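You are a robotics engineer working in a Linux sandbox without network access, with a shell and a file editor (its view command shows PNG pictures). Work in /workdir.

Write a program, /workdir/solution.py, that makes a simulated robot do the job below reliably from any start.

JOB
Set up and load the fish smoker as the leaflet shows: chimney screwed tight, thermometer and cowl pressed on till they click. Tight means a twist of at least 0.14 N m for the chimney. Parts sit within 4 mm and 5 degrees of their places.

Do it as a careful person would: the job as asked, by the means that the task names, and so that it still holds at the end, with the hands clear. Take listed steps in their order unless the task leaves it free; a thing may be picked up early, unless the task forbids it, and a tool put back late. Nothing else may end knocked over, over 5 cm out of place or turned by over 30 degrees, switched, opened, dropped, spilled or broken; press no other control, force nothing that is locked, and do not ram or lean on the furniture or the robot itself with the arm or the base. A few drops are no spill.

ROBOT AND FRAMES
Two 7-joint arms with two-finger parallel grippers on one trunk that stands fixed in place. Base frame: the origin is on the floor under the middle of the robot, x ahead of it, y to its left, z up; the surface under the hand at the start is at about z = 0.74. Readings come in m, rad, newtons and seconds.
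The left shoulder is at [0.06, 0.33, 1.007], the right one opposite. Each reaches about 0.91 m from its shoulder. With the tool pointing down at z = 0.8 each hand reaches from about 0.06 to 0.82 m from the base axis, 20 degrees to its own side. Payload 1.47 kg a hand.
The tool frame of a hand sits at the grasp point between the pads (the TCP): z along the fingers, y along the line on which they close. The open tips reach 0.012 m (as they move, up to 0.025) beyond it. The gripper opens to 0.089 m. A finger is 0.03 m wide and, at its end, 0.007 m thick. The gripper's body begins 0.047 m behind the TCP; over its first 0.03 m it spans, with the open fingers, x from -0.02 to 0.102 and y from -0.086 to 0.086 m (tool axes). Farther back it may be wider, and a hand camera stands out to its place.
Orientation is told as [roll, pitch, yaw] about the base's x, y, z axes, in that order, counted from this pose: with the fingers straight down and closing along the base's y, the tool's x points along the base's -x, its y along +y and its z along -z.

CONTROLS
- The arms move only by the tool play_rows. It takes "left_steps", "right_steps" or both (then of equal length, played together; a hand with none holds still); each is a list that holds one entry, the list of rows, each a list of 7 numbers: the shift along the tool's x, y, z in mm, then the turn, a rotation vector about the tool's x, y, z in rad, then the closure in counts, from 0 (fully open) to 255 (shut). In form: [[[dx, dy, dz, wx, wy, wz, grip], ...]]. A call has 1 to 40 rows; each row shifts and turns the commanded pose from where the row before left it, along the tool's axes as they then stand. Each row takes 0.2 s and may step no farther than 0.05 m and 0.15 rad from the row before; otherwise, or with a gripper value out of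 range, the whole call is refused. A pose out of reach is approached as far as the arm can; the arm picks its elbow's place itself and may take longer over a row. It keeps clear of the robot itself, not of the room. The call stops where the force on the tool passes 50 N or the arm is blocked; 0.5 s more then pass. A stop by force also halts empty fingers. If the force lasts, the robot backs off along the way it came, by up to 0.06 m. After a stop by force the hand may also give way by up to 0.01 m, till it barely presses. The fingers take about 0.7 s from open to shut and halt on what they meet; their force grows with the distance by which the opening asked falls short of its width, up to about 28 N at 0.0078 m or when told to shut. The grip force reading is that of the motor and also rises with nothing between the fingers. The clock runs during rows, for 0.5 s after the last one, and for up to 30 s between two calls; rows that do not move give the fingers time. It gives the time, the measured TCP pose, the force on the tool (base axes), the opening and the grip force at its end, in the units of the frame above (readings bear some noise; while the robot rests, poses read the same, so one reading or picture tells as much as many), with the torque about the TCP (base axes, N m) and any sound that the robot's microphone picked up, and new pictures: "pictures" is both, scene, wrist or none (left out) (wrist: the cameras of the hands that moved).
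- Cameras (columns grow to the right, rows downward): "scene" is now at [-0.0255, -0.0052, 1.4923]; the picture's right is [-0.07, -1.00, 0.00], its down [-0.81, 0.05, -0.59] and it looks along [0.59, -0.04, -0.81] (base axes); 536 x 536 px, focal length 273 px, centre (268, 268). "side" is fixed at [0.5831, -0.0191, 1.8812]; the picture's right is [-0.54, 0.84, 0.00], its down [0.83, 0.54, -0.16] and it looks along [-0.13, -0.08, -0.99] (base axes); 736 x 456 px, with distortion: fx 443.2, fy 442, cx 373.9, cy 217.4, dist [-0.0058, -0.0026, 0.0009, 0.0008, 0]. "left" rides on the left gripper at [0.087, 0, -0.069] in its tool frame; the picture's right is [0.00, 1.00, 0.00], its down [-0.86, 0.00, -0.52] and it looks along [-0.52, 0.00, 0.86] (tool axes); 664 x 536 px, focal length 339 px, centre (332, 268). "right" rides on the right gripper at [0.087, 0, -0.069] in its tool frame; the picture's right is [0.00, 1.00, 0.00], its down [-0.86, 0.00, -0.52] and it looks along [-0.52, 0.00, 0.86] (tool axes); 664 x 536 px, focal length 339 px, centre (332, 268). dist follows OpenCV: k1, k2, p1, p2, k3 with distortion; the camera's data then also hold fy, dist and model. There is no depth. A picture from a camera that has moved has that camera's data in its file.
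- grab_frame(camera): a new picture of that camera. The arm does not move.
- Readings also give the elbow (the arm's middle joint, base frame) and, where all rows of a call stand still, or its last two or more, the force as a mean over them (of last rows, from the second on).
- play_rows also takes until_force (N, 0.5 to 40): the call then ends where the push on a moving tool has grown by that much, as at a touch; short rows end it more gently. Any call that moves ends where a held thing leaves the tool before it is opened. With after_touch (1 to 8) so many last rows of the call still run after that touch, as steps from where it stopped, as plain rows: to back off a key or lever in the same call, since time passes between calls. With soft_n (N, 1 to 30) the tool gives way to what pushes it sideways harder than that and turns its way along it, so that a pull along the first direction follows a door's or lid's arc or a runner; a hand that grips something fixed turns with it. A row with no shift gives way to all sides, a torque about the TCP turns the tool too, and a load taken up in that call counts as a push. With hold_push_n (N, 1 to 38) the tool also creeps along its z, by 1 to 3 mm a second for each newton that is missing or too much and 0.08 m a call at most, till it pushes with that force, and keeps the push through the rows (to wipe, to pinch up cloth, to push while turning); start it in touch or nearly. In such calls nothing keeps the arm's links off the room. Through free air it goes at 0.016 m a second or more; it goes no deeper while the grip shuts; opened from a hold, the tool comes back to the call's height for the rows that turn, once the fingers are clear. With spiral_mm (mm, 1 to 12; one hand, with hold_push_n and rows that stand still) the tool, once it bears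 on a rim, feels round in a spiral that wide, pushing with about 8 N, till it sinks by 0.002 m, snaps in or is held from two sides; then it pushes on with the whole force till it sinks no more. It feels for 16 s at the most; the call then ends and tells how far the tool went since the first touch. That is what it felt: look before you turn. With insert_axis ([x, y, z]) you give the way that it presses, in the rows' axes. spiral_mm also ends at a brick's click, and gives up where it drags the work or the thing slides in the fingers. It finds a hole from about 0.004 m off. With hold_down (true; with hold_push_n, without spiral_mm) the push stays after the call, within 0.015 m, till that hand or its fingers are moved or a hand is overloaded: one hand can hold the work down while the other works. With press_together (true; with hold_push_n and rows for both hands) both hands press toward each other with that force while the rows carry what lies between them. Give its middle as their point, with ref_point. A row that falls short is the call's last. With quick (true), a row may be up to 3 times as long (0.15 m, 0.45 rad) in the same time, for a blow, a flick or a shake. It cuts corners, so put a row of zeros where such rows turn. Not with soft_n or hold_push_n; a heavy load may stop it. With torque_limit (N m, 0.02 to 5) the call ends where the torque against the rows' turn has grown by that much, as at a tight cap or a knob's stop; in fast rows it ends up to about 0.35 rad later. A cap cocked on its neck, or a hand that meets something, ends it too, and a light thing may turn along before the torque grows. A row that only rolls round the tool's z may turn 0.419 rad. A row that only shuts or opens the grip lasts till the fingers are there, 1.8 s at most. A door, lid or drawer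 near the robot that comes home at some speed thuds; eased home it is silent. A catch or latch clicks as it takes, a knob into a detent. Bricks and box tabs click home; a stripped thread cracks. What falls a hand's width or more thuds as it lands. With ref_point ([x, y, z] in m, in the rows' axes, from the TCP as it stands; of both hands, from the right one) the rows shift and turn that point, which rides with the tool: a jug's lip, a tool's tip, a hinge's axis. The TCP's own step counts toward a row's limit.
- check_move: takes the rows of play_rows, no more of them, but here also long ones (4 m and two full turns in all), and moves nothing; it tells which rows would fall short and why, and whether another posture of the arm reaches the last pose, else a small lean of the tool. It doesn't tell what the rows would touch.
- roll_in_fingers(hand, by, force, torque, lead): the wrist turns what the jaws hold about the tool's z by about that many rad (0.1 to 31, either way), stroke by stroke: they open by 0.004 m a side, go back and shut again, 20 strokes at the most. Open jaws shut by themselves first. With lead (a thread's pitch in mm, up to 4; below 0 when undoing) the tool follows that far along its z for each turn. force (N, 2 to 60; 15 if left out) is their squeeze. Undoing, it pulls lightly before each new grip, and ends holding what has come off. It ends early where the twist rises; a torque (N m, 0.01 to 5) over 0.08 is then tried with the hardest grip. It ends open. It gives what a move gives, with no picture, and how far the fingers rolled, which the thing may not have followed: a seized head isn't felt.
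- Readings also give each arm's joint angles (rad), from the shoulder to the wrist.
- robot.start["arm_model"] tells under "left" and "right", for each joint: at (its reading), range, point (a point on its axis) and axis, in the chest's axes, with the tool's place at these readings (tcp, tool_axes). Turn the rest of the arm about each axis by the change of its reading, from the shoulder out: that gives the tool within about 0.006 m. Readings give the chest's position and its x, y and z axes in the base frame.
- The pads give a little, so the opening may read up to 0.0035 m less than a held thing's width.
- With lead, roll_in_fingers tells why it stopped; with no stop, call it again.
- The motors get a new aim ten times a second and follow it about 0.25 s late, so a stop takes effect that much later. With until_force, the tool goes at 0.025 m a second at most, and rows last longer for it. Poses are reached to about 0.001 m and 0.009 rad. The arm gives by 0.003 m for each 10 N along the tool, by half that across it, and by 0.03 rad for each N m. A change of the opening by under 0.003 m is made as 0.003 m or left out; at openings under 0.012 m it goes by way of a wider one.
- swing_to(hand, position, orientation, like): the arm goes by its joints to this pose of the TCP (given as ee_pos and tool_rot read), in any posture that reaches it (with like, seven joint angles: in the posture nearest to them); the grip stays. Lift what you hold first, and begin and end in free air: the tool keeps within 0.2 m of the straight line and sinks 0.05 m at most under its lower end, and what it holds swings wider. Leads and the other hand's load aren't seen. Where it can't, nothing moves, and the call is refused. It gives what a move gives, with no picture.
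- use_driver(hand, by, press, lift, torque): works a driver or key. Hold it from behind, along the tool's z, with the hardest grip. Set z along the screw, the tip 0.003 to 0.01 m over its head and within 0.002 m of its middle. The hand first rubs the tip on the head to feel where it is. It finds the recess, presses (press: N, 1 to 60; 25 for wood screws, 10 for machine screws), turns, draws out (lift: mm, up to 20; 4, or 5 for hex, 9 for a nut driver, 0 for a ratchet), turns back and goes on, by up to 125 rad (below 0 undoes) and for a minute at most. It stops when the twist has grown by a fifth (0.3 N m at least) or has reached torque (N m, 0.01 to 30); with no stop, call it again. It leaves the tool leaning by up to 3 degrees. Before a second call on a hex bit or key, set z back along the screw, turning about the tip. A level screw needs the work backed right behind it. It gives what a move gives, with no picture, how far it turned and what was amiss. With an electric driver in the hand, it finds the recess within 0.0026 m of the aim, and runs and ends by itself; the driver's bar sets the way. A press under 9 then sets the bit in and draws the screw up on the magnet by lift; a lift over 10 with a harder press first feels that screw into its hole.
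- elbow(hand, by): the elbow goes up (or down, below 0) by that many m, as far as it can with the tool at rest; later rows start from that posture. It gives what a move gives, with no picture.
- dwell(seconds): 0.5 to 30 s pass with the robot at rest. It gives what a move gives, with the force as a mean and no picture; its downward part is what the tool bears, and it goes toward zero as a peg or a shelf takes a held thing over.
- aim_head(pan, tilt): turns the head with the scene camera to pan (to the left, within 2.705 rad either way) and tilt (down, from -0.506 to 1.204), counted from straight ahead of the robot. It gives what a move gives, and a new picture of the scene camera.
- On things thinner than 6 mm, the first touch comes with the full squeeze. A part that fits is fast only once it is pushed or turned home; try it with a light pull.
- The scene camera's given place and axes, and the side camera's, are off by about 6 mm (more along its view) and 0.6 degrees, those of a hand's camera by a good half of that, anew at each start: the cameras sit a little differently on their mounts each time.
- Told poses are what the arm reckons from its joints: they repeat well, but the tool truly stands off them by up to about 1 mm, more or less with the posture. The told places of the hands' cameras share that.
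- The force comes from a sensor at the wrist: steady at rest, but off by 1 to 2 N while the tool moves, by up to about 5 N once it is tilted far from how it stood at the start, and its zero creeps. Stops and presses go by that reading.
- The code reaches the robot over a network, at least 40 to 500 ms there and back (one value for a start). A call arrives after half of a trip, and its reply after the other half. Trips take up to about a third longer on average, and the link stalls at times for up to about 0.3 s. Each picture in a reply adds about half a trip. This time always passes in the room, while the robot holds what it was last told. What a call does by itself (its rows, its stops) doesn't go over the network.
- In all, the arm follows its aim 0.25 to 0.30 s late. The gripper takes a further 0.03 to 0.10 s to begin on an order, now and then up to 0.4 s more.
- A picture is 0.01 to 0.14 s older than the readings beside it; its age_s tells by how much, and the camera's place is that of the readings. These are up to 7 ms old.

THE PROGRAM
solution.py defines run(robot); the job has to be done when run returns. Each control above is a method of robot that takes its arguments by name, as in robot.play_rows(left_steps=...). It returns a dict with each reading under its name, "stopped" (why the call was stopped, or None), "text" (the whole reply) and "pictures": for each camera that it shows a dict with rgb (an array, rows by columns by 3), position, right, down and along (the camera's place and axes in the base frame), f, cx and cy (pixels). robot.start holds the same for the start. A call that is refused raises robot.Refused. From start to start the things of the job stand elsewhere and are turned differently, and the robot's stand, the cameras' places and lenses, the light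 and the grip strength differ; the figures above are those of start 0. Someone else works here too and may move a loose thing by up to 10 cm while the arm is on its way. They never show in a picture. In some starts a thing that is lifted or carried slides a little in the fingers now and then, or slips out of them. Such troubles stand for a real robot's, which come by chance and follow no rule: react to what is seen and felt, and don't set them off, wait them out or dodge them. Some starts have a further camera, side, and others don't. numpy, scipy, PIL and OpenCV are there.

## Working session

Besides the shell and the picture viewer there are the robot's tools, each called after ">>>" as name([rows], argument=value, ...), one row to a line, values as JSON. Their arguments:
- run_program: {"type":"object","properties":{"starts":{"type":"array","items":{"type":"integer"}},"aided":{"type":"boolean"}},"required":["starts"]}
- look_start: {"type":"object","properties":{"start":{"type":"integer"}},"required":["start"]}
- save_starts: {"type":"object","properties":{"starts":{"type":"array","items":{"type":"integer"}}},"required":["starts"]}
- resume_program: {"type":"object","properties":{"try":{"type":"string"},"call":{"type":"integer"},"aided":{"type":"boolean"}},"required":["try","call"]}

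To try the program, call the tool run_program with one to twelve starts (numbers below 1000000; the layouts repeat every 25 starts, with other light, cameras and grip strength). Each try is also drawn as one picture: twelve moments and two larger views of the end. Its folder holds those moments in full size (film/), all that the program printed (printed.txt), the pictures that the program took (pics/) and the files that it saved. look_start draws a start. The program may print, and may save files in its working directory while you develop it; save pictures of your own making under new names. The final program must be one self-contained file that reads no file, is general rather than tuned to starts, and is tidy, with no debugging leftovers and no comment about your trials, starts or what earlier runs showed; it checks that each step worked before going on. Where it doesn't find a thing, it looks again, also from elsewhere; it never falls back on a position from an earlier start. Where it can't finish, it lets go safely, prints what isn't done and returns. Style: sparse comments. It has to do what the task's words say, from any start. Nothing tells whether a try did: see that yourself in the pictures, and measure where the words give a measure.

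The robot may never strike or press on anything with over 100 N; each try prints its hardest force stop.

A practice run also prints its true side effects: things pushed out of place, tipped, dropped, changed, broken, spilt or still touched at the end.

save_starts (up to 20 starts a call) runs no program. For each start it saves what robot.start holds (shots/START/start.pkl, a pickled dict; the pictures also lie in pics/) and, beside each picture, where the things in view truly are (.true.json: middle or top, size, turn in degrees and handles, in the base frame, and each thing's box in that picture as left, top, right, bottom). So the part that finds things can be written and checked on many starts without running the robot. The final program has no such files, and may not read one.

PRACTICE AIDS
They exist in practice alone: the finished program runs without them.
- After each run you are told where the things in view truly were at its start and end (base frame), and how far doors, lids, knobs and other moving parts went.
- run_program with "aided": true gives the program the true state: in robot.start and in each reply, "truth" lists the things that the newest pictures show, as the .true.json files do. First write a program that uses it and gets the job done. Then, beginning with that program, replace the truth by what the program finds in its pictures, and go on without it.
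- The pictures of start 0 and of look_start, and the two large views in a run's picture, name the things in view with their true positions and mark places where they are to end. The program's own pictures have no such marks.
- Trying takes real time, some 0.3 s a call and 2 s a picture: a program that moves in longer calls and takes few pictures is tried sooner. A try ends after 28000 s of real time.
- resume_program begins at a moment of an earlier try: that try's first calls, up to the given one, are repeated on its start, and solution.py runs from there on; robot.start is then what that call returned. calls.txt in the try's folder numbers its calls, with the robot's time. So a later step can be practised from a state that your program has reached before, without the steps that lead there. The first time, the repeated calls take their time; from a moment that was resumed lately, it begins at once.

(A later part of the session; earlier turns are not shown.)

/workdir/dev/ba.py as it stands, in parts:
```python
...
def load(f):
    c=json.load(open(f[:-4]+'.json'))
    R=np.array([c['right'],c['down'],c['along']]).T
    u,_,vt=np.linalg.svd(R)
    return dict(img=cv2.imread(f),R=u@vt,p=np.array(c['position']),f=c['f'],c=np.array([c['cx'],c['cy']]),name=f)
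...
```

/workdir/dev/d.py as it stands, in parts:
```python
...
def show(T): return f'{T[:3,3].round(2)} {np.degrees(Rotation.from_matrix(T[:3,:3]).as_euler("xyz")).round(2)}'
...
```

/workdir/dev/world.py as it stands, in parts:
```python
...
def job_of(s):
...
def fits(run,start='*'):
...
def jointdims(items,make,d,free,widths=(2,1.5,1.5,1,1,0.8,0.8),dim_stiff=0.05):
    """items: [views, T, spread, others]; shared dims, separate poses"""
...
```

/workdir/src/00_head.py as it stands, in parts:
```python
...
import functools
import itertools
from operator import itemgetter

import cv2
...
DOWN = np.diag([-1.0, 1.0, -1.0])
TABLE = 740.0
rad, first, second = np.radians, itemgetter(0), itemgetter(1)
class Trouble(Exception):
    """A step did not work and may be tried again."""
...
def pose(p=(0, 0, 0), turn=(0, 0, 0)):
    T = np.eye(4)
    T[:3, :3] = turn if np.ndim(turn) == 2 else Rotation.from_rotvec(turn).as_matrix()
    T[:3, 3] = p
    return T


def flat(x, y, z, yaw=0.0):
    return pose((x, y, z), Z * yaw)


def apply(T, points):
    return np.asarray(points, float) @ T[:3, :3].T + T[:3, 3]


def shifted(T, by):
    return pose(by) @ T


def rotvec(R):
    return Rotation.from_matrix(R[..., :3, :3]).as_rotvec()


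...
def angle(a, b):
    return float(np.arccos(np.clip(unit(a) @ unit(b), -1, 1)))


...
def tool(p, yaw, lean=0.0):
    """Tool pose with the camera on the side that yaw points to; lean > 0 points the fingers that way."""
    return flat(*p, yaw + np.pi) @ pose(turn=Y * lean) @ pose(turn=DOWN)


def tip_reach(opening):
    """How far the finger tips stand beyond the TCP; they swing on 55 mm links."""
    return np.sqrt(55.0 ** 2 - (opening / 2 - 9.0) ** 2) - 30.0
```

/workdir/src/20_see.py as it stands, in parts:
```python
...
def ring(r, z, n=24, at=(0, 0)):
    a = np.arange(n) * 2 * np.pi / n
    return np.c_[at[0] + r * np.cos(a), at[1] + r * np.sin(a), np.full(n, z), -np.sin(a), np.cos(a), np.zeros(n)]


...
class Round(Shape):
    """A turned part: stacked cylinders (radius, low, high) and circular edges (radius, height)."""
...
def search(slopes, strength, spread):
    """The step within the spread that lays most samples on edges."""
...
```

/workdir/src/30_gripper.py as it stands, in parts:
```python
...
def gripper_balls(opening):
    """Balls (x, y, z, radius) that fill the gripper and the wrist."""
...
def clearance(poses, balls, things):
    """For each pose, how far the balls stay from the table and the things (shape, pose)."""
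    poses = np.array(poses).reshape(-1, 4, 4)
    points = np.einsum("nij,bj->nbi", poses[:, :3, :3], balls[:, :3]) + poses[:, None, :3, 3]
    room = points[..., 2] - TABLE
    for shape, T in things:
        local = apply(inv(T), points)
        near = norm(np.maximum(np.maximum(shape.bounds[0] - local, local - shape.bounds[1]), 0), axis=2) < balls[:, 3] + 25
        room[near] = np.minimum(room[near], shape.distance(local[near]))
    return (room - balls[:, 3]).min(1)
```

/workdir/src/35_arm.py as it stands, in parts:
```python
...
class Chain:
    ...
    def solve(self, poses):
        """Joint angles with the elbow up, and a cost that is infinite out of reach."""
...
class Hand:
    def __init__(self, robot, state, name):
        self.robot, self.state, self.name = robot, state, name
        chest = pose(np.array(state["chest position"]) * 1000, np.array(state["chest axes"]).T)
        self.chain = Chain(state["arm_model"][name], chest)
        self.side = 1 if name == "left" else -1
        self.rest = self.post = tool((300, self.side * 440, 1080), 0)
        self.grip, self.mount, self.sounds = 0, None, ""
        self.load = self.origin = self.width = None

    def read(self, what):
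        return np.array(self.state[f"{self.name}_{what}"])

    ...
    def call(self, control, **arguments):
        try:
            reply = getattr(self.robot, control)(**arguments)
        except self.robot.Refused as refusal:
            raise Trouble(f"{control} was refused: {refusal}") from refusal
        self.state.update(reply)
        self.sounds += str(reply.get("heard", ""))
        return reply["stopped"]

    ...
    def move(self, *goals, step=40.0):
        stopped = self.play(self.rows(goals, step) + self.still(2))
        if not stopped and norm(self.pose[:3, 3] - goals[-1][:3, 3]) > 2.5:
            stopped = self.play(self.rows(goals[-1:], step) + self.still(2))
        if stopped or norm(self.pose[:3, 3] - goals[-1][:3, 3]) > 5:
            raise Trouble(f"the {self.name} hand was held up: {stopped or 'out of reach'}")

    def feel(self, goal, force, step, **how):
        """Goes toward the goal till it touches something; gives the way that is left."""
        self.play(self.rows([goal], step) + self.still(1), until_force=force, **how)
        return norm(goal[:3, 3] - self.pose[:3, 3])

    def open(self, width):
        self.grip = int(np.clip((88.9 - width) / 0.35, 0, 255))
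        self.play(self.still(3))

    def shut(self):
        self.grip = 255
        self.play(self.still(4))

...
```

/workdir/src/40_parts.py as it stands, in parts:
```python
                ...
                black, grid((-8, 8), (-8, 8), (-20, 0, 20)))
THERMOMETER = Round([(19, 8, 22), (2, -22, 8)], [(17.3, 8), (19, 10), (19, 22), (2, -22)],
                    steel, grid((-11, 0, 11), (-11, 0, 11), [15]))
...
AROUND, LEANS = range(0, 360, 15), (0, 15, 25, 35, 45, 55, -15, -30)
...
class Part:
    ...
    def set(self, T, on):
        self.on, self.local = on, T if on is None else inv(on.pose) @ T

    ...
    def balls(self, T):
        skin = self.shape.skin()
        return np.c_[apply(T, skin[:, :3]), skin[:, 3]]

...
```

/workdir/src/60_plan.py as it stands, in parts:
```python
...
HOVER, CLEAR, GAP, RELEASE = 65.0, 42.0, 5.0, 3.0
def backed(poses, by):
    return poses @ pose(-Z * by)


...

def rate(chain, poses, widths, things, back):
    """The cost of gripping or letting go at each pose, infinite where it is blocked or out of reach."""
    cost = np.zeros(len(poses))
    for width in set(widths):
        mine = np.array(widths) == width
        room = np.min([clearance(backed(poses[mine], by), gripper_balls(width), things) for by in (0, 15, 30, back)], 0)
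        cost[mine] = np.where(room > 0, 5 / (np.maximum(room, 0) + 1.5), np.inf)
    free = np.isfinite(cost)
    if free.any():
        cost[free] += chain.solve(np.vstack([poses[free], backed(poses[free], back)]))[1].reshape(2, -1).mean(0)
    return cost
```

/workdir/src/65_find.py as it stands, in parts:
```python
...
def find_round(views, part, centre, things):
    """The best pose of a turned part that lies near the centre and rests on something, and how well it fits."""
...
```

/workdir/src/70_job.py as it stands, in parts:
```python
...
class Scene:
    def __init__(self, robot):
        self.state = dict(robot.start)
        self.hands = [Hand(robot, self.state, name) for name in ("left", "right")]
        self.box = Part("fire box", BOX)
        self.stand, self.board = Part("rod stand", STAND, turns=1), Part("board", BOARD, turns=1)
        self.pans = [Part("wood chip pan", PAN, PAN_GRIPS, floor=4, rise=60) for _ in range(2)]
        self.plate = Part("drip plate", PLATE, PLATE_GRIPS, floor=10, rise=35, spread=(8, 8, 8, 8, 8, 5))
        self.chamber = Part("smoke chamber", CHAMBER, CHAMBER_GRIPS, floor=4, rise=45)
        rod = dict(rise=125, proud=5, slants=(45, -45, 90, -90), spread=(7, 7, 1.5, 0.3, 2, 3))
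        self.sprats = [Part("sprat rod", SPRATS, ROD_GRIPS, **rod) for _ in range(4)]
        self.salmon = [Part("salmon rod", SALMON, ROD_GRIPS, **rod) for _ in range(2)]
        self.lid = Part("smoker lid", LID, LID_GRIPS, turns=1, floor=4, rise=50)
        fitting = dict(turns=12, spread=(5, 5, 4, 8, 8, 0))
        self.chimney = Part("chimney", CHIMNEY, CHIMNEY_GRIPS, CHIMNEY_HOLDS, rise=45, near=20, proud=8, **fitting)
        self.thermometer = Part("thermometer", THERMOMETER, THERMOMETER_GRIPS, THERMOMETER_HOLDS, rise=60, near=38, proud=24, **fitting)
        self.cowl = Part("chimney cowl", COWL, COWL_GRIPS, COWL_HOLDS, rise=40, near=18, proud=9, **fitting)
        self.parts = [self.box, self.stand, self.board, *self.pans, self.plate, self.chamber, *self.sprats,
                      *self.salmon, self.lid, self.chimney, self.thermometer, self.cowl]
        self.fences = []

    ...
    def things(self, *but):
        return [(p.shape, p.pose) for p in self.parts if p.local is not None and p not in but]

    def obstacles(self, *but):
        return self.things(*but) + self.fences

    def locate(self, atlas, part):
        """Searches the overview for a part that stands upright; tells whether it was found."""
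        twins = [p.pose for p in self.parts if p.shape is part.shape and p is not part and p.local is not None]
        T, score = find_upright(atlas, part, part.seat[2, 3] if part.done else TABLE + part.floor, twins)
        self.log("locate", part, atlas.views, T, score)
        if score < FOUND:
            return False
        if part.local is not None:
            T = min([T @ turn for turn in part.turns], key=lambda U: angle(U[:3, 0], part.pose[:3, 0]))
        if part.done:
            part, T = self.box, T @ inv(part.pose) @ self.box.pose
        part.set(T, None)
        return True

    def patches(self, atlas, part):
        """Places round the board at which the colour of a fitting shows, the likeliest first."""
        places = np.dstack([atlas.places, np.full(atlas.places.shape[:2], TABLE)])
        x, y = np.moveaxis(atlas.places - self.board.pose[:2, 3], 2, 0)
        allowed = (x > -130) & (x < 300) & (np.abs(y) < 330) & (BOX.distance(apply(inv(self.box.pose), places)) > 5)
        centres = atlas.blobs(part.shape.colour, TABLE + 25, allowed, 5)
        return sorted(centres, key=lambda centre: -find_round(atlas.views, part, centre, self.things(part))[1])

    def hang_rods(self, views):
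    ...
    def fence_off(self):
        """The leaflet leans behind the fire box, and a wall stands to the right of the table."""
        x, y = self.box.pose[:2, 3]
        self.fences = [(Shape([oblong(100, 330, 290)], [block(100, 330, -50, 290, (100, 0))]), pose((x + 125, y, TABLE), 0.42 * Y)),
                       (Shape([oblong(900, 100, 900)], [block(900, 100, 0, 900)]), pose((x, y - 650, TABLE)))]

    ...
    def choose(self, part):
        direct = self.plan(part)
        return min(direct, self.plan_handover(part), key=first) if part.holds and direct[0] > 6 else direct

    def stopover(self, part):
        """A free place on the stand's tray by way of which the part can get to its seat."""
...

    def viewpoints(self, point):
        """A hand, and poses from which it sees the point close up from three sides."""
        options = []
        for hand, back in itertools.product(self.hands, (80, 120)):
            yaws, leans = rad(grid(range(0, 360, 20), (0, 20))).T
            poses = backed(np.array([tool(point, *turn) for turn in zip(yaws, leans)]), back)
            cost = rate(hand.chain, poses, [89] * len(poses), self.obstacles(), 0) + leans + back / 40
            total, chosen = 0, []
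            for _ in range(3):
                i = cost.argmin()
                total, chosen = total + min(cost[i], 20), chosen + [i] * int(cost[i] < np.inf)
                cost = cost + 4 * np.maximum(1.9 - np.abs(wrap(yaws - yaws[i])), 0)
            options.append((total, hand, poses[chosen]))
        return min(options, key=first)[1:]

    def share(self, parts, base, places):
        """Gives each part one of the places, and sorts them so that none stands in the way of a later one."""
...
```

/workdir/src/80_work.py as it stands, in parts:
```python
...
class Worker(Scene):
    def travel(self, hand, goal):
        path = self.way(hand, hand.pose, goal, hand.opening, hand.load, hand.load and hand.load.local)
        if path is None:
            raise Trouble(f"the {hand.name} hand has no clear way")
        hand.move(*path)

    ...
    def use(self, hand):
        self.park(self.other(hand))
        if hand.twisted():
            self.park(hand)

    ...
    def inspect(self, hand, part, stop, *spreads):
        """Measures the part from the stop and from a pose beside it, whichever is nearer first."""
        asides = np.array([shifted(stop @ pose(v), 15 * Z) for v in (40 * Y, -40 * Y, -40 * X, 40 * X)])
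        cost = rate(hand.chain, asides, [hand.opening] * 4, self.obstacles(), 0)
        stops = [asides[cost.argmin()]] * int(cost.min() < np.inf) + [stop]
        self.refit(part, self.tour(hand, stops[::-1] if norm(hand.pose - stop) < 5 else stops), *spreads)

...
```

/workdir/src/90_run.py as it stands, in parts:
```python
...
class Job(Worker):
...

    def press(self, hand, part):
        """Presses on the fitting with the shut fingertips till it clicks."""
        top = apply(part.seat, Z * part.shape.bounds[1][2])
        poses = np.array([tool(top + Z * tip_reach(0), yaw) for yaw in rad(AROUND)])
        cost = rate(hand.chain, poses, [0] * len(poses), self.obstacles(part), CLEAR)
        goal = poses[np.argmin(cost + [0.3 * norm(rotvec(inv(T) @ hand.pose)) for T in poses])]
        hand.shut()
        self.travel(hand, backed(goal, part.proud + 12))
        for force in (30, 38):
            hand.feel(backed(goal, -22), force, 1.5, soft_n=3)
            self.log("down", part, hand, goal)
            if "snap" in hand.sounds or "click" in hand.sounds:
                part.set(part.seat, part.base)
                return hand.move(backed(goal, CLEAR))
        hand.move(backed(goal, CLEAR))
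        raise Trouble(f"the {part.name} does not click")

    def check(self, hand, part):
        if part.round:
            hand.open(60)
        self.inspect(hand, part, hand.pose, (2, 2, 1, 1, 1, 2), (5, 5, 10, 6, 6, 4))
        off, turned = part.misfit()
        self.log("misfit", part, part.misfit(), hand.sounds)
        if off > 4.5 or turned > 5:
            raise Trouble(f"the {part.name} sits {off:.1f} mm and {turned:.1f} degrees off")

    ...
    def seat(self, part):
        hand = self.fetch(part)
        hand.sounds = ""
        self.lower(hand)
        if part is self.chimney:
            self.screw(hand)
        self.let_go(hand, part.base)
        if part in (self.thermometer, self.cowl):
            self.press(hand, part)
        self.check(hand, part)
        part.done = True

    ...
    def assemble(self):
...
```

View /tmp/a.png

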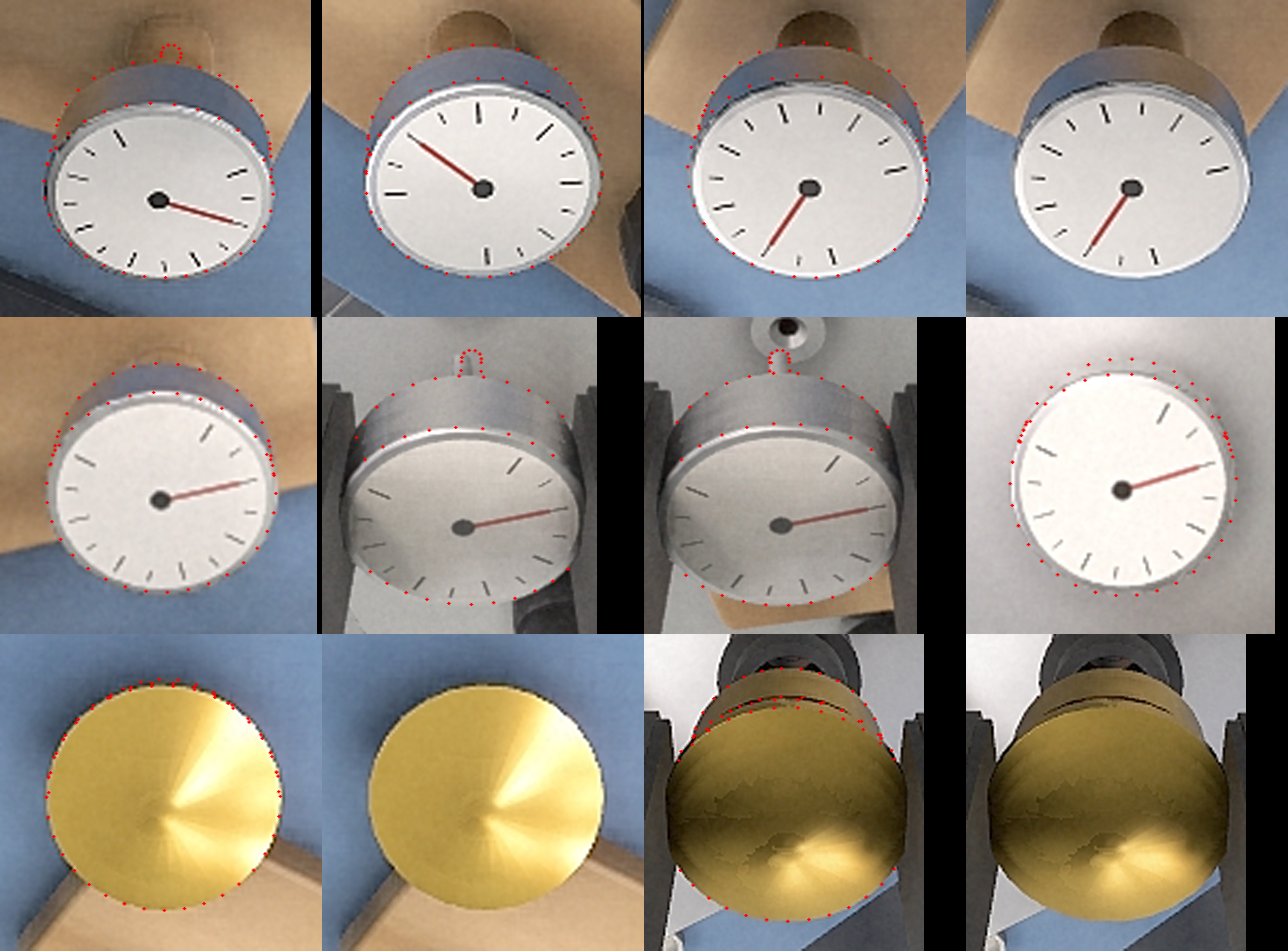

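```bash
cd /workdir/dev && cat > t8.py <<'E'
from world import *
import re
F=fits(18);G=fits(22)
def make(r,zt,rf,zf,zb,rb,zbb,rh,zh):
    s=Round([(r,8,21),(2,-22,8)],[(rb,zbb),(r,zb),(rf,zf),(r,zt),(rh,zh),(2,-22)],steel,[(0,0,0)])
    s.edges=np.vstack([ring(a,b,n) for a,b,n in [(rb,zbb,30),(r,zb,30),(rf,zf,30),(r,zt,30),(rh,zh,10),(2,-22,8)]]);return s
it=[[F[68]['views'],flat(375.5,-22.2,777.5),(2,2,0.01,.5,.5,0),F[68]['others']],[G[6]['views'],flat(375.5,-22.2,777.5),(2,2,0.01,.5,.5,0),F[68]['others']]]
d=jointdims(it,make,dict(r=18.9,zt=20.7,rf=17.7,zf=22,zb=10,rb=17.3,zbb=8,rh=1.7,zh=22.5),['r','zt','rf','zf','zb','rh','zh'],widths=(1.5,1.2,1,.8,.8,.7))
print([show(i[1]) for i in it])
J=job_of(10);J.box.set(flat(527,-91,740,rad(-101)),None)
for p,b,T in((J.chamber,J.box,flat(0,0,45)),(J.lid,J.chamber,flat(0,0,130)),(J.chimney,J.lid,flat(68,0,35)),(J.thermometer,J.lid,flat(-64,0,13)),(J.cowl,J.chimney,flat(0,0,30.5))): p.set(b.pose@T,b)
txt=open('/workdir/runs/022_start10/texts.txt').read().split('--- ')
def P(t):
    g=lambda k:np.array(eval(re.search(k+r': (.*)',t).group(1)))
    return pose(g('right_ee_pos')*1000,Rotation.from_euler('xyz',g('right_tool_rot')).as_matrix()@DOWN)
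for i,t in enumerate(txt):
    if 'passed its limit' in t:
        print(show(P(txt[i-1])),'->',show(P(t)),re.search('stopped in.*',t).group(0)[:20],re.findall('heard.*',t))
        for p in (J.chamber,J.lid,J.cowl):
            print('   ',p.name,clearance([shifted(P(t),-Z*d) for d in (0,10,20,40)],gripper_balls(89),[(p.shape,p.pose)]))
E
python t8.py
```

```text
score 0.646 med 0.27 {'r': 18.63, 'zt': 20.48, 'rf': 17.08, 'zf': 22.04, 'zb': 9.2, 'rh': 1.54, 'zh': 21.69}
['[375.32 -22.04 777.5 ] [ 0.2   1.37 -0.  ]', '[375.81 -21.39 777.49] [0.75 0.52 0.  ]']
[ 454.7 -244.8  877.6] [-179.77  -20.     79.9 ] -> [ 421.3 -203.1  929.8] [-179.6   -20.23   -0.32] stopped in row 16 (r []
    smoke chamber [4.12 0.23 0.23 0.23]
    smoker lid [ 0.01 -1.77  1.19  7.96]
    chimney cowl [173.65 163.65  27.13  16.11]
[ 459.6 -231.6  840.3] [-179.89  -19.71   80.08] -> [ 441.4 -204.5  926.7] [-178.11  -22.29   20.6 ] stopped in row 14 (r []
    smoke chamber [ 2.27 -1.01 -1.01 -1.01]
    smoker lid [-1.84 -3.01  0.51  7.26]
    chimney cowl [169.07  22.98  13.77  -2.4 ]
[ 469.9 -140.5 1025. ] [179.71 -24.98   0.32] -> [ 474.5 -243.3  968.4] [-178.11  -12.78  -60.08] stopped in row 11 (r ['heard: snap']
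    smoke chamber [212.27 202.27  16.44   2.45]
    smoker lid [32.07 22.17 12.41 -0.27]
    chimney cowl [20.4  15.72  9.27  4.52]
```

```bash
cd /workdir && python - <<'E'
f='/workdir/src/40_parts.py';s=open(f).read()
s=s.replace("Round([(19, 8, 22), (2, -22, 8)], [(17.3, 8), (19, 10), (19, 22), (2, -22)],","Round([(18.7, 8, 21.5), (2, -22, 8)], [(17.3, 8), (18.7, 9.3), (18.7, 20.5), (17.1, 22), (1.5, 22), (2, -22)],")
open(f,'w').write(s)
f='/workdir/src/30_gripper.py';s=open(f).read()
s=s.replace("""    room = points[..., 2] - TABLE
""","""    room = points[..., 2] - TABLE
""")
s=s.replace("""    return (room - balls[:, 3]).min(1)
""","""    return (room - balls[:, 3] - np.clip(balls[:, 3] - 6, 0, 4)).min(1)
""")
s=s.replace('''"""For each pose, how far the balls stay from the table and the things (shape, pose)."""''','''"""For each pose, how far the balls stay from the table and the things (shape, pose); big balls keep a margin."""''')
open(f,'w').write(s)
f='/workdir/src/60_plan.py';s=open(f).read()
a=s.index('def rate(')
s=s[:a]+'''def rate(chain, poses, widths, things, back, margin=0.0):
    """The cost of working at each pose, infinite where it is out of reach, or blocked on the way back or up."""
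    room = np.full(len(poses), np.inf)
    ways = [(by, 0) for by in (0, 15, 30) if by < back] + list(itertools.product({0, back}, (0, 12, 25, 45, 70, 100, 140)))
    for width, (by, up) in itertools.product(set(widths), ways):
        mine = (np.array(widths) == width) & (room > margin)
        if mine.any():
            room[mine] = np.minimum(room[mine], clearance(shifted(backed(poses[mine], by), up * Z), gripper_balls(width), things))
    cost, free = np.full(len(poses), np.inf), room > margin
    if free.any():
        reach = chain.solve(np.vstack([poses[free], backed(poses[free], back)]))[1].reshape(2, -1).mean(0)
        cost[free] = 5 / (room[free] + 1.5) + reach
    return cost
'''
open(f,'w').write(s)
f='/workdir/src/70_job.py';s=open(f).read()
s=s.replace("self.obstacles(), 0) + leans","self.obstacles(), 0, 10) + leans")
s=s.replace('''            T = min([T @ turn for turn in part.turns], key=lambda U: angle(U[:3, 0], part.pose[:3, 0]))
''','''            if (part.done or len(part.turns) == 2) and T[:3, 0] @ part.pose[:3, 0] < 0:
                T = T @ flat(0, 0, 0, np.pi)
            if norm(T[:3, 3] - part.pose[:3, 3]) < 5 and angle(T[:3, 0], part.pose[:3, 0]) < rad(2):
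                return True
''')
s=s.replace('''        return sorted(centres, key=lambda centre: -find_round(atlas.views, part, centre, self.things(part))[1])
''','''        rated = [(find_round(atlas.views, part, centre, self.things(part))[1], centre) for centre in centres]
        return [centre for score, centre in sorted(rated, key=first, reverse=True)[:3] if score > 0.15]
''')
s=s.replace('''    def viewpoints(self''','''    def pressing(self, part):
        """A hand, and the pose at which its shut fingertips rest on the middle of the fitting."""
        top, options = apply(part.seat, Z * part.shape.bounds[1][2]), []
        for hand, lean in itertools.product(self.hands, (0, 15)):
            edge = 12 if lean and part is self.thermometer else 0
            poses = np.array([tool(top, yaw, rad(lean)) @ pose((edge, 0, -tip_reach(0))) for yaw in rad(AROUND)])
            cost = rate(hand.chain, poses, [0] * len(poses), self.obstacles(part), CLEAR) + lean / 4
            options += [(c + 0.3 * norm(rotvec(inv(T) @ hand.pose)) + norm(T - hand.pose) / 500, hand, T) for c, T in zip(cost, poses)]
        cost, hand, T = min(options, key=first)
        if cost == np.inf:
            raise Trouble(f"no hand can press on the {part.name}")
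        return hand, T

    def viewpoints(self''')
open(f,'w').write(s)
f='/workdir/src/80_work.py';s=open(f).read()
s=s.replace("[hand.opening] * 4, self.obstacles(), 0)","[hand.opening] * 4, self.obstacles(), 0, 6)")
open(f,'w').write(s)
f='/workdir/src/90_run.py';s=open(f).read()
a=s.index('    def press(self');b=s.index('    def check(self')
s=s[:a]+'''    def press(self, part):
        """Presses on the fitting with the shut fingertips till it clicks; gives the hand that did it."""
        hand, goal = self.pressing(part)
        self.use(hand)
        hand.shut()
        self.travel(hand, shifted(goal, 28 * Z))
        for force in (30, 38):
            hand.feel(shifted(goal, -40 * Z), force, 1.5, soft_n=3)
            self.log("down", part, hand, goal)
            if self.state["sounds"] & {"snap", "click"}:
                break
        hand.move(shifted(goal, CLEAR * Z))
        if not self.state["sounds"] & {"snap", "click"}:
            raise Trouble(f"the {part.name} does not click")
        part.set(part.seat, part.base)
        return hand

'''+s[b:]
s=s.replace('''        hand.sounds = ""
''','''        self.state["sounds"] = set()
''').replace("self.press(hand, part)","hand = self.press(part)").replace("hand.sounds)","self.state['sounds'])")
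open(f,'w').write(s)
f='/workdir/src/35_arm.py';s=open(f).read()
s=s.replace('''self.grip, self.mount, self.sounds = 0, None, ""''','''self.grip, self.mount = 0, None''')
s=s.replace('''        self.sounds += str(reply.get("heard", ""))
''','''        self.state["sounds"] |= set(re.findall(r"\\w+", str(reply.get("heard", ""))))
''')
open(f,'w').write(s)
f='/workdir/src/00_head.py';s=open(f).read()
s=s.replace("import itertools\n","import itertools\nimport re\n")
open(f,'w').write(s)
f='/workdir/src/70_job.py';s=open(f).read()
s=s.replace("self.state = dict(robot.start)","self.state = {\"sounds\": set(), **robot.start}")
open(f,'w').write(s)
E
cd dev; cat > t2.py <<'E'
from world import *
Scene.log=lambda *a:None
for s in map(int,sys.argv[1:]):
    t0=time.time();J=job_of(s);J.fence_off();out=f"{s:2d} ";f=f'/tmp/found{s}.pkl'
    if os.path.exists(f):
        for p,T in zip(J.parts,pickle.load(open(f,'rb'))):
            if p is J.board: p.set(T,None)
            if p.round and T is not None and norm(T[:3,3]-p.pose[:3,3])<10 and angle(p.pose[:3,2],Z)>0.2: p.set(pose(p.pose[:3,3],T[:3,:3]),None)
    if J.board.local is None: J.board.set(flat(J.box.pose[0,3]-160,J.box.pose[1,3],740,-np.pi/2),None)
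    def go(P,b,pl):
        global out
        for p in J.share(P,b,pl):
            c,h,g=J.choose(p)
            tag=p.name.split()[-1][:2] if 'rod' not in p.name else p.name[:2]
            out+=f"|{tag} "+(f"{h.name[0]}{c:.0f}"+('H' if g in p.holds else '') if h else 'NONE'+('(relay)' if not p.round and J.stopover(p) is not None else ''))
            if p.round: out+=f" v{len(J.viewpoints(p.pose[:3,3])[1])}"
            p.set(p.seat,b);p.done=True
            if p in(J.thermometer,J.cowl):
                try: h,T=J.pressing(p);out+=f" p{h.name[0]}{np.degrees(angle(T[:3,2],-Z)):.0f}"
                except Trouble: out+=' NOPRESS'
    J.survey=lambda:None;J.fit_in=go;Job.assemble(J)
    print(out,round(time.time()-t0),flush=True)
E
export OMP_NUM_THREADS=1 OPENBLAS_NUM_THREADS=1
(python t2.py 0 2 4 6 8 10 12 14 16 18 20 22 24 > /tmp/e.txt 2>&1 &) ; timeout 570 python t2.py 1 3 5 7 9 11 13 15 17 19 21 23 > /tmp/o.txt 2>&1; cat /tmp/e.txt /tmp/o.txt | sort -n
```

```text
 0 |pa r1|pa r1|pl l2|ch r0|sp r1|sp l1|sp l1|sp l1|sa l1|sa r1|li r1|ch l7H v3|th r5H v3 pr0|co l1 v3 pr0 13
 1 |pa r1|pa r1|pl r1|ch r0|sp r5|sp l2|sp r1|sp r1|sa r3|sa r1|li r0|ch l4H v3|th r3 v3 pr15|co r1 v3 pr0 13
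 2 |pa l1|pa r1|pl r1|ch r0|sp l2|sp r1|sp r1|sp r1|sa r1|sa r1|li r0|ch l4H v3|th l6H v3 pr0|co r2 v3 pr0 13
 3 |pa r1|pa r1|pl r1|ch r0|sp r2|sp l1|sp r2|sp r1|sa r1|sa r1|li r0|ch l4H v3|th r1 v3 pr0|co r1 v3 pr0 13
 4 |pa l2|pa r1|pl l1|ch r0|sp l1|sp l1|sp l1|sp l1|sa l1|sa l1|li r1|ch l4H v3|th l1 v3 pl0|co r1 v3 pr0 12
 5 |pa r1|pa r1|pl l1|ch r0|sp l2|sp l1|sp l1|sp l1|sa l1|sa l1|li r1|ch l4H v3|th r1 v3 pl0|co r2 v3 pr0 10
 6 |pa r1|pa r1|pl r1|ch r0|sp r1|sp r1|sp l1|sp l1|sa r1|sa r1|li r1|ch l5H v3|th l7H v3 pr0|co l1 v3 pr0 15
 7 |pa r1|pa r1|pl r1|ch r0|sp l3|sp r3|sp l2|sp l1|sa r2|sa r2|li r1|ch r1 v3|th l1 v3 pr15|co r1 v3 pr0 11
 8 |pa r1|pa r1|pl l1|ch r0|sp l3|sp l1|sp l1|sp l1|sa l2|sa l1|li r0|ch l4H v3|th r1 v3 pr0|co r1 v3 pr0 12
 9 |pa l1|pa r1|pl l1|ch r0|sp l2|sp l1|sp l1|sp l1|sa r1|sa l1|li r0|ch l4H v3|th l6H v3 pr0|co r1 v3 pr0 13
10 |pa r1|pa r1|pl r1|ch r0|sp l1|sp l1|sp l1|sp l0|sa l1|sa l1|li r1|ch r1 v3|th r1 v3 pr0|co l1 v3 pr0 12
11 |pa r1|pa r1|pl r1|ch r0|sp r1|sp l1|sp l1|sp l1|sa r1|sa r1|li r1|ch r1 v3|th r1 v3 pr0|co l1 v3 pr0 13
12 |pa r1|pa r1|pl r1|ch r0|sp l1|sp r1|sp l1|sp l0|sa r1|sa l1|li r1|ch l8H v3|th l2 v3 pr0|co l1 v3 pr0 19
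13 |pa r1|pa r1|pl l1|ch r0|sp l2|sp l1|sp l1|sp l1|sa l1|sa l1|li r1|ch l4H v3|th l5 v3 pl0|co r1 v3 pr0 11
14 |pa r1|pa r1|pl r1|ch r0|sp r2|sp l2|sp r2|sp l1|sa r2|sa r1|li r0|ch l4H v3|th l6H v3 pr0|co r1 v3 pr0 11
15 |pa l1|pa r1|pl l1|ch r0|sp r3|sp l2|sp l2|sp l1|sa l2|sa r1|li r0|ch r0 v3|th r1 v3 pr0|co r1 v3 pr0 12
16 |pa r1|pa r1|pl r1|ch r0|sp r2|sp l1|sp r1|sp r1|sa r2|sa r1|li r0|ch NONE v3|th r1 v3 pr0|co r2 v3 pr0 11
17 |pa r1|pa r1|pl r1|ch r0|sp r2|sp l2|sp r2|sp l1|sa r1|sa r1|li r0|ch r0 v3|th l6H v3 pr0|co r1 v3 pr0 12
18 |pa r1|pa r1|pl r1|ch r0|sp l3|sp l2|sp r2|sp r2|sa r1|sa r1|li r1|ch l5H v3|th l8H v3 pr0|co r1 v3 pr0 13
19 |pa r1|pa r1|pl r1|ch r0|sp l3|sp r2|sp l1|sp r1|sa l2|sa r1|li r0|ch l4H v3|th r1 v3 pr15|co r1 v3 pr0 13
20 |pa r1|pa r1|pl l1|ch r0|sp l2|sp l1|sp l1|sp l1|sa r2|sa l1|li r0|ch l4H v3|th r1 v3 pr0|co l2 v3 pr0 11
21 |pa l1|pa r1|pl l2|ch r0|sp r1|sp r1|sp r1|sp l1|sa r1|sa r1|li r1|ch l5H v3|th l3 v3 pr0|co l1 v3 pr0 12
23 |pa r1|pa r1|pl r1|ch r0|sp r1|sp l0|sp l0|sp l0|sa r1|sa l0|li r2|ch l6H v3|th l6H v3 pr0|co l2 v3 pr0 17
```

```bash
cd /workdir && ls && cat mk.sh && wc -l src/* dev/* && cat /tmp/e.txt | tail -30
```

```text
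dev
mk.sh
pics
runs
shots
show.py
solution.py
src
start0
#!/bin/bash
# mk.sh [extra dev files] ; CK=path embeds a checkpoint
cat /workdir/src/*.py "$@" > /workdir/solution.py
if [ -n "$CK" ]; then echo "CK='$(base64 -w0 $CK)'" >> /workdir/solution.py; fi
python -c "import ast;ast.parse(open('/workdir/solution.py').read())"
    84 src/00_head.py
   216 src/20_see.py
   148 src/25_search.py
    70 src/30_gripper.py
   142 src/35_arm.py
   148 src/40_parts.py
    50 src/60_plan.py
    36 src/65_find.py
   221 src/70_job.py
   239 src/80_work.py
   130 src/90_run.py
     1 dev/C10r.npy
     1 dev/C23l.npy
     1 dev/C23r.npy
    50 dev/ba.py
    30 dev/base.py
    15 dev/c1.py
     6 dev/c2.py
     9 dev/c3.py
     7 dev/cal10r.pkl
    92 dev/d.py
    71 dev/dbg.py
     1 dev/fingerP.pkl
    16 dev/m_box.py
    10 dev/m_fin.py
    13 dev/mont.py
     0 dev/mount23.pkl
    12 dev/s23.py
    28 dev/survey.py
    18 dev/t1.py
    22 dev/t2.py
     7 dev/t3.py
     6 dev/t4.py
    11 dev/t5.py
    15 dev/t6.py
    16 dev/t7.py
    20 dev/t8.py
   127 dev/vis.py
    75 dev/world.py
    15 dev/x1.py
     8 dev/x2.py
    13 dev/x3.py
    21 dev/x4.py
  2221 total
 0 |pa r1|pa r1|pl l2|ch r0|sp r1|sp l1|sp l1|sp l1|sa l1|sa r1|li r1|ch l7H v3|th r5H v3 pr0|co l1 v3 pr0 13
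 2 |pa l1|pa r1|pl r1|ch r0|sp l2|sp r1|sp r1|sp r1|sa r1|sa r1|li r0|ch l4H v3|th l6H v3 pr0|co r2 v3 pr0 13
 4 |pa l2|pa r1|pl l1|ch r0|sp l1|sp l1|sp l1|sp l1|sa l1|sa l1|li r1|ch l4H v3|th l1 v3 pl0|co r1 v3 pr0 12
 6 |pa r1|pa r1|pl r1|ch r0|sp r1|sp r1|sp l1|sp l1|sa r1|sa r1|li r1|ch l5H v3|th l7H v3 pr0|co l1 v3 pr0 15
 8 |pa r1|pa r1|pl l1|ch r0|sp l3|sp l1|sp l1|sp l1|sa l2|sa l1|li r0|ch l4H v3|th r1 v3 pr0|co r1 v3 pr0 12
10 |pa r1|pa r1|pl r1|ch r0|sp l1|sp l1|sp l1|sp l0|sa l1|sa l1|li r1|ch r1 v3|th r1 v3 pr0|co l1 v3 pr0 12
12 |pa r1|pa r1|pl r1|ch r0|sp l1|sp r1|sp l1|sp l0|sa r1|sa l1|li r1|ch l8H v3|th l2 v3 pr0|co l1 v3 pr0 19
14 |pa r1|pa r1|pl r1|ch r0|sp r2|sp l2|sp r2|sp l1|sa r2|sa r1|li r0|ch l4H v3|th l6H v3 pr0|co r1 v3 pr0 11
16 |pa r1|pa r1|pl r1|ch r0|sp r2|sp l1|sp r1|sp r1|sa r2|sa r1|li r0|ch NONE v3|th r1 v3 pr0|co r2 v3 pr0 11
18 |pa r1|pa r1|pl r1|ch r0|sp l3|sp l2|sp r2|sp r2|sa r1|sa r1|li r1|ch l5H v3|th l8H v3 pr0|co r1 v3 pr0 13
20 |pa r1|pa r1|pl l1|ch r0|sp l2|sp l1|sp l1|sp l1|sa r2|sa l1|li r0|ch l4H v3|th r1 v3 pr0|co l2 v3 pr0 11
22 |pa r1|pa r1|pl l3|ch r0|sp l2|sp l1|sp l1|sp l1|sa r2|sa l1|li r0|ch l4H v3|th r5H v3 pl0|co r1 v3 pr0 13
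24 |pa r1|pa NONE(relay)|pl l1|ch r0|sp l1|sp l1|sp l1|sp l0|sa l1|sa l1|li r1|ch r0 v3|th l5 v3 pl0|co r1 v3 pr0 14
```

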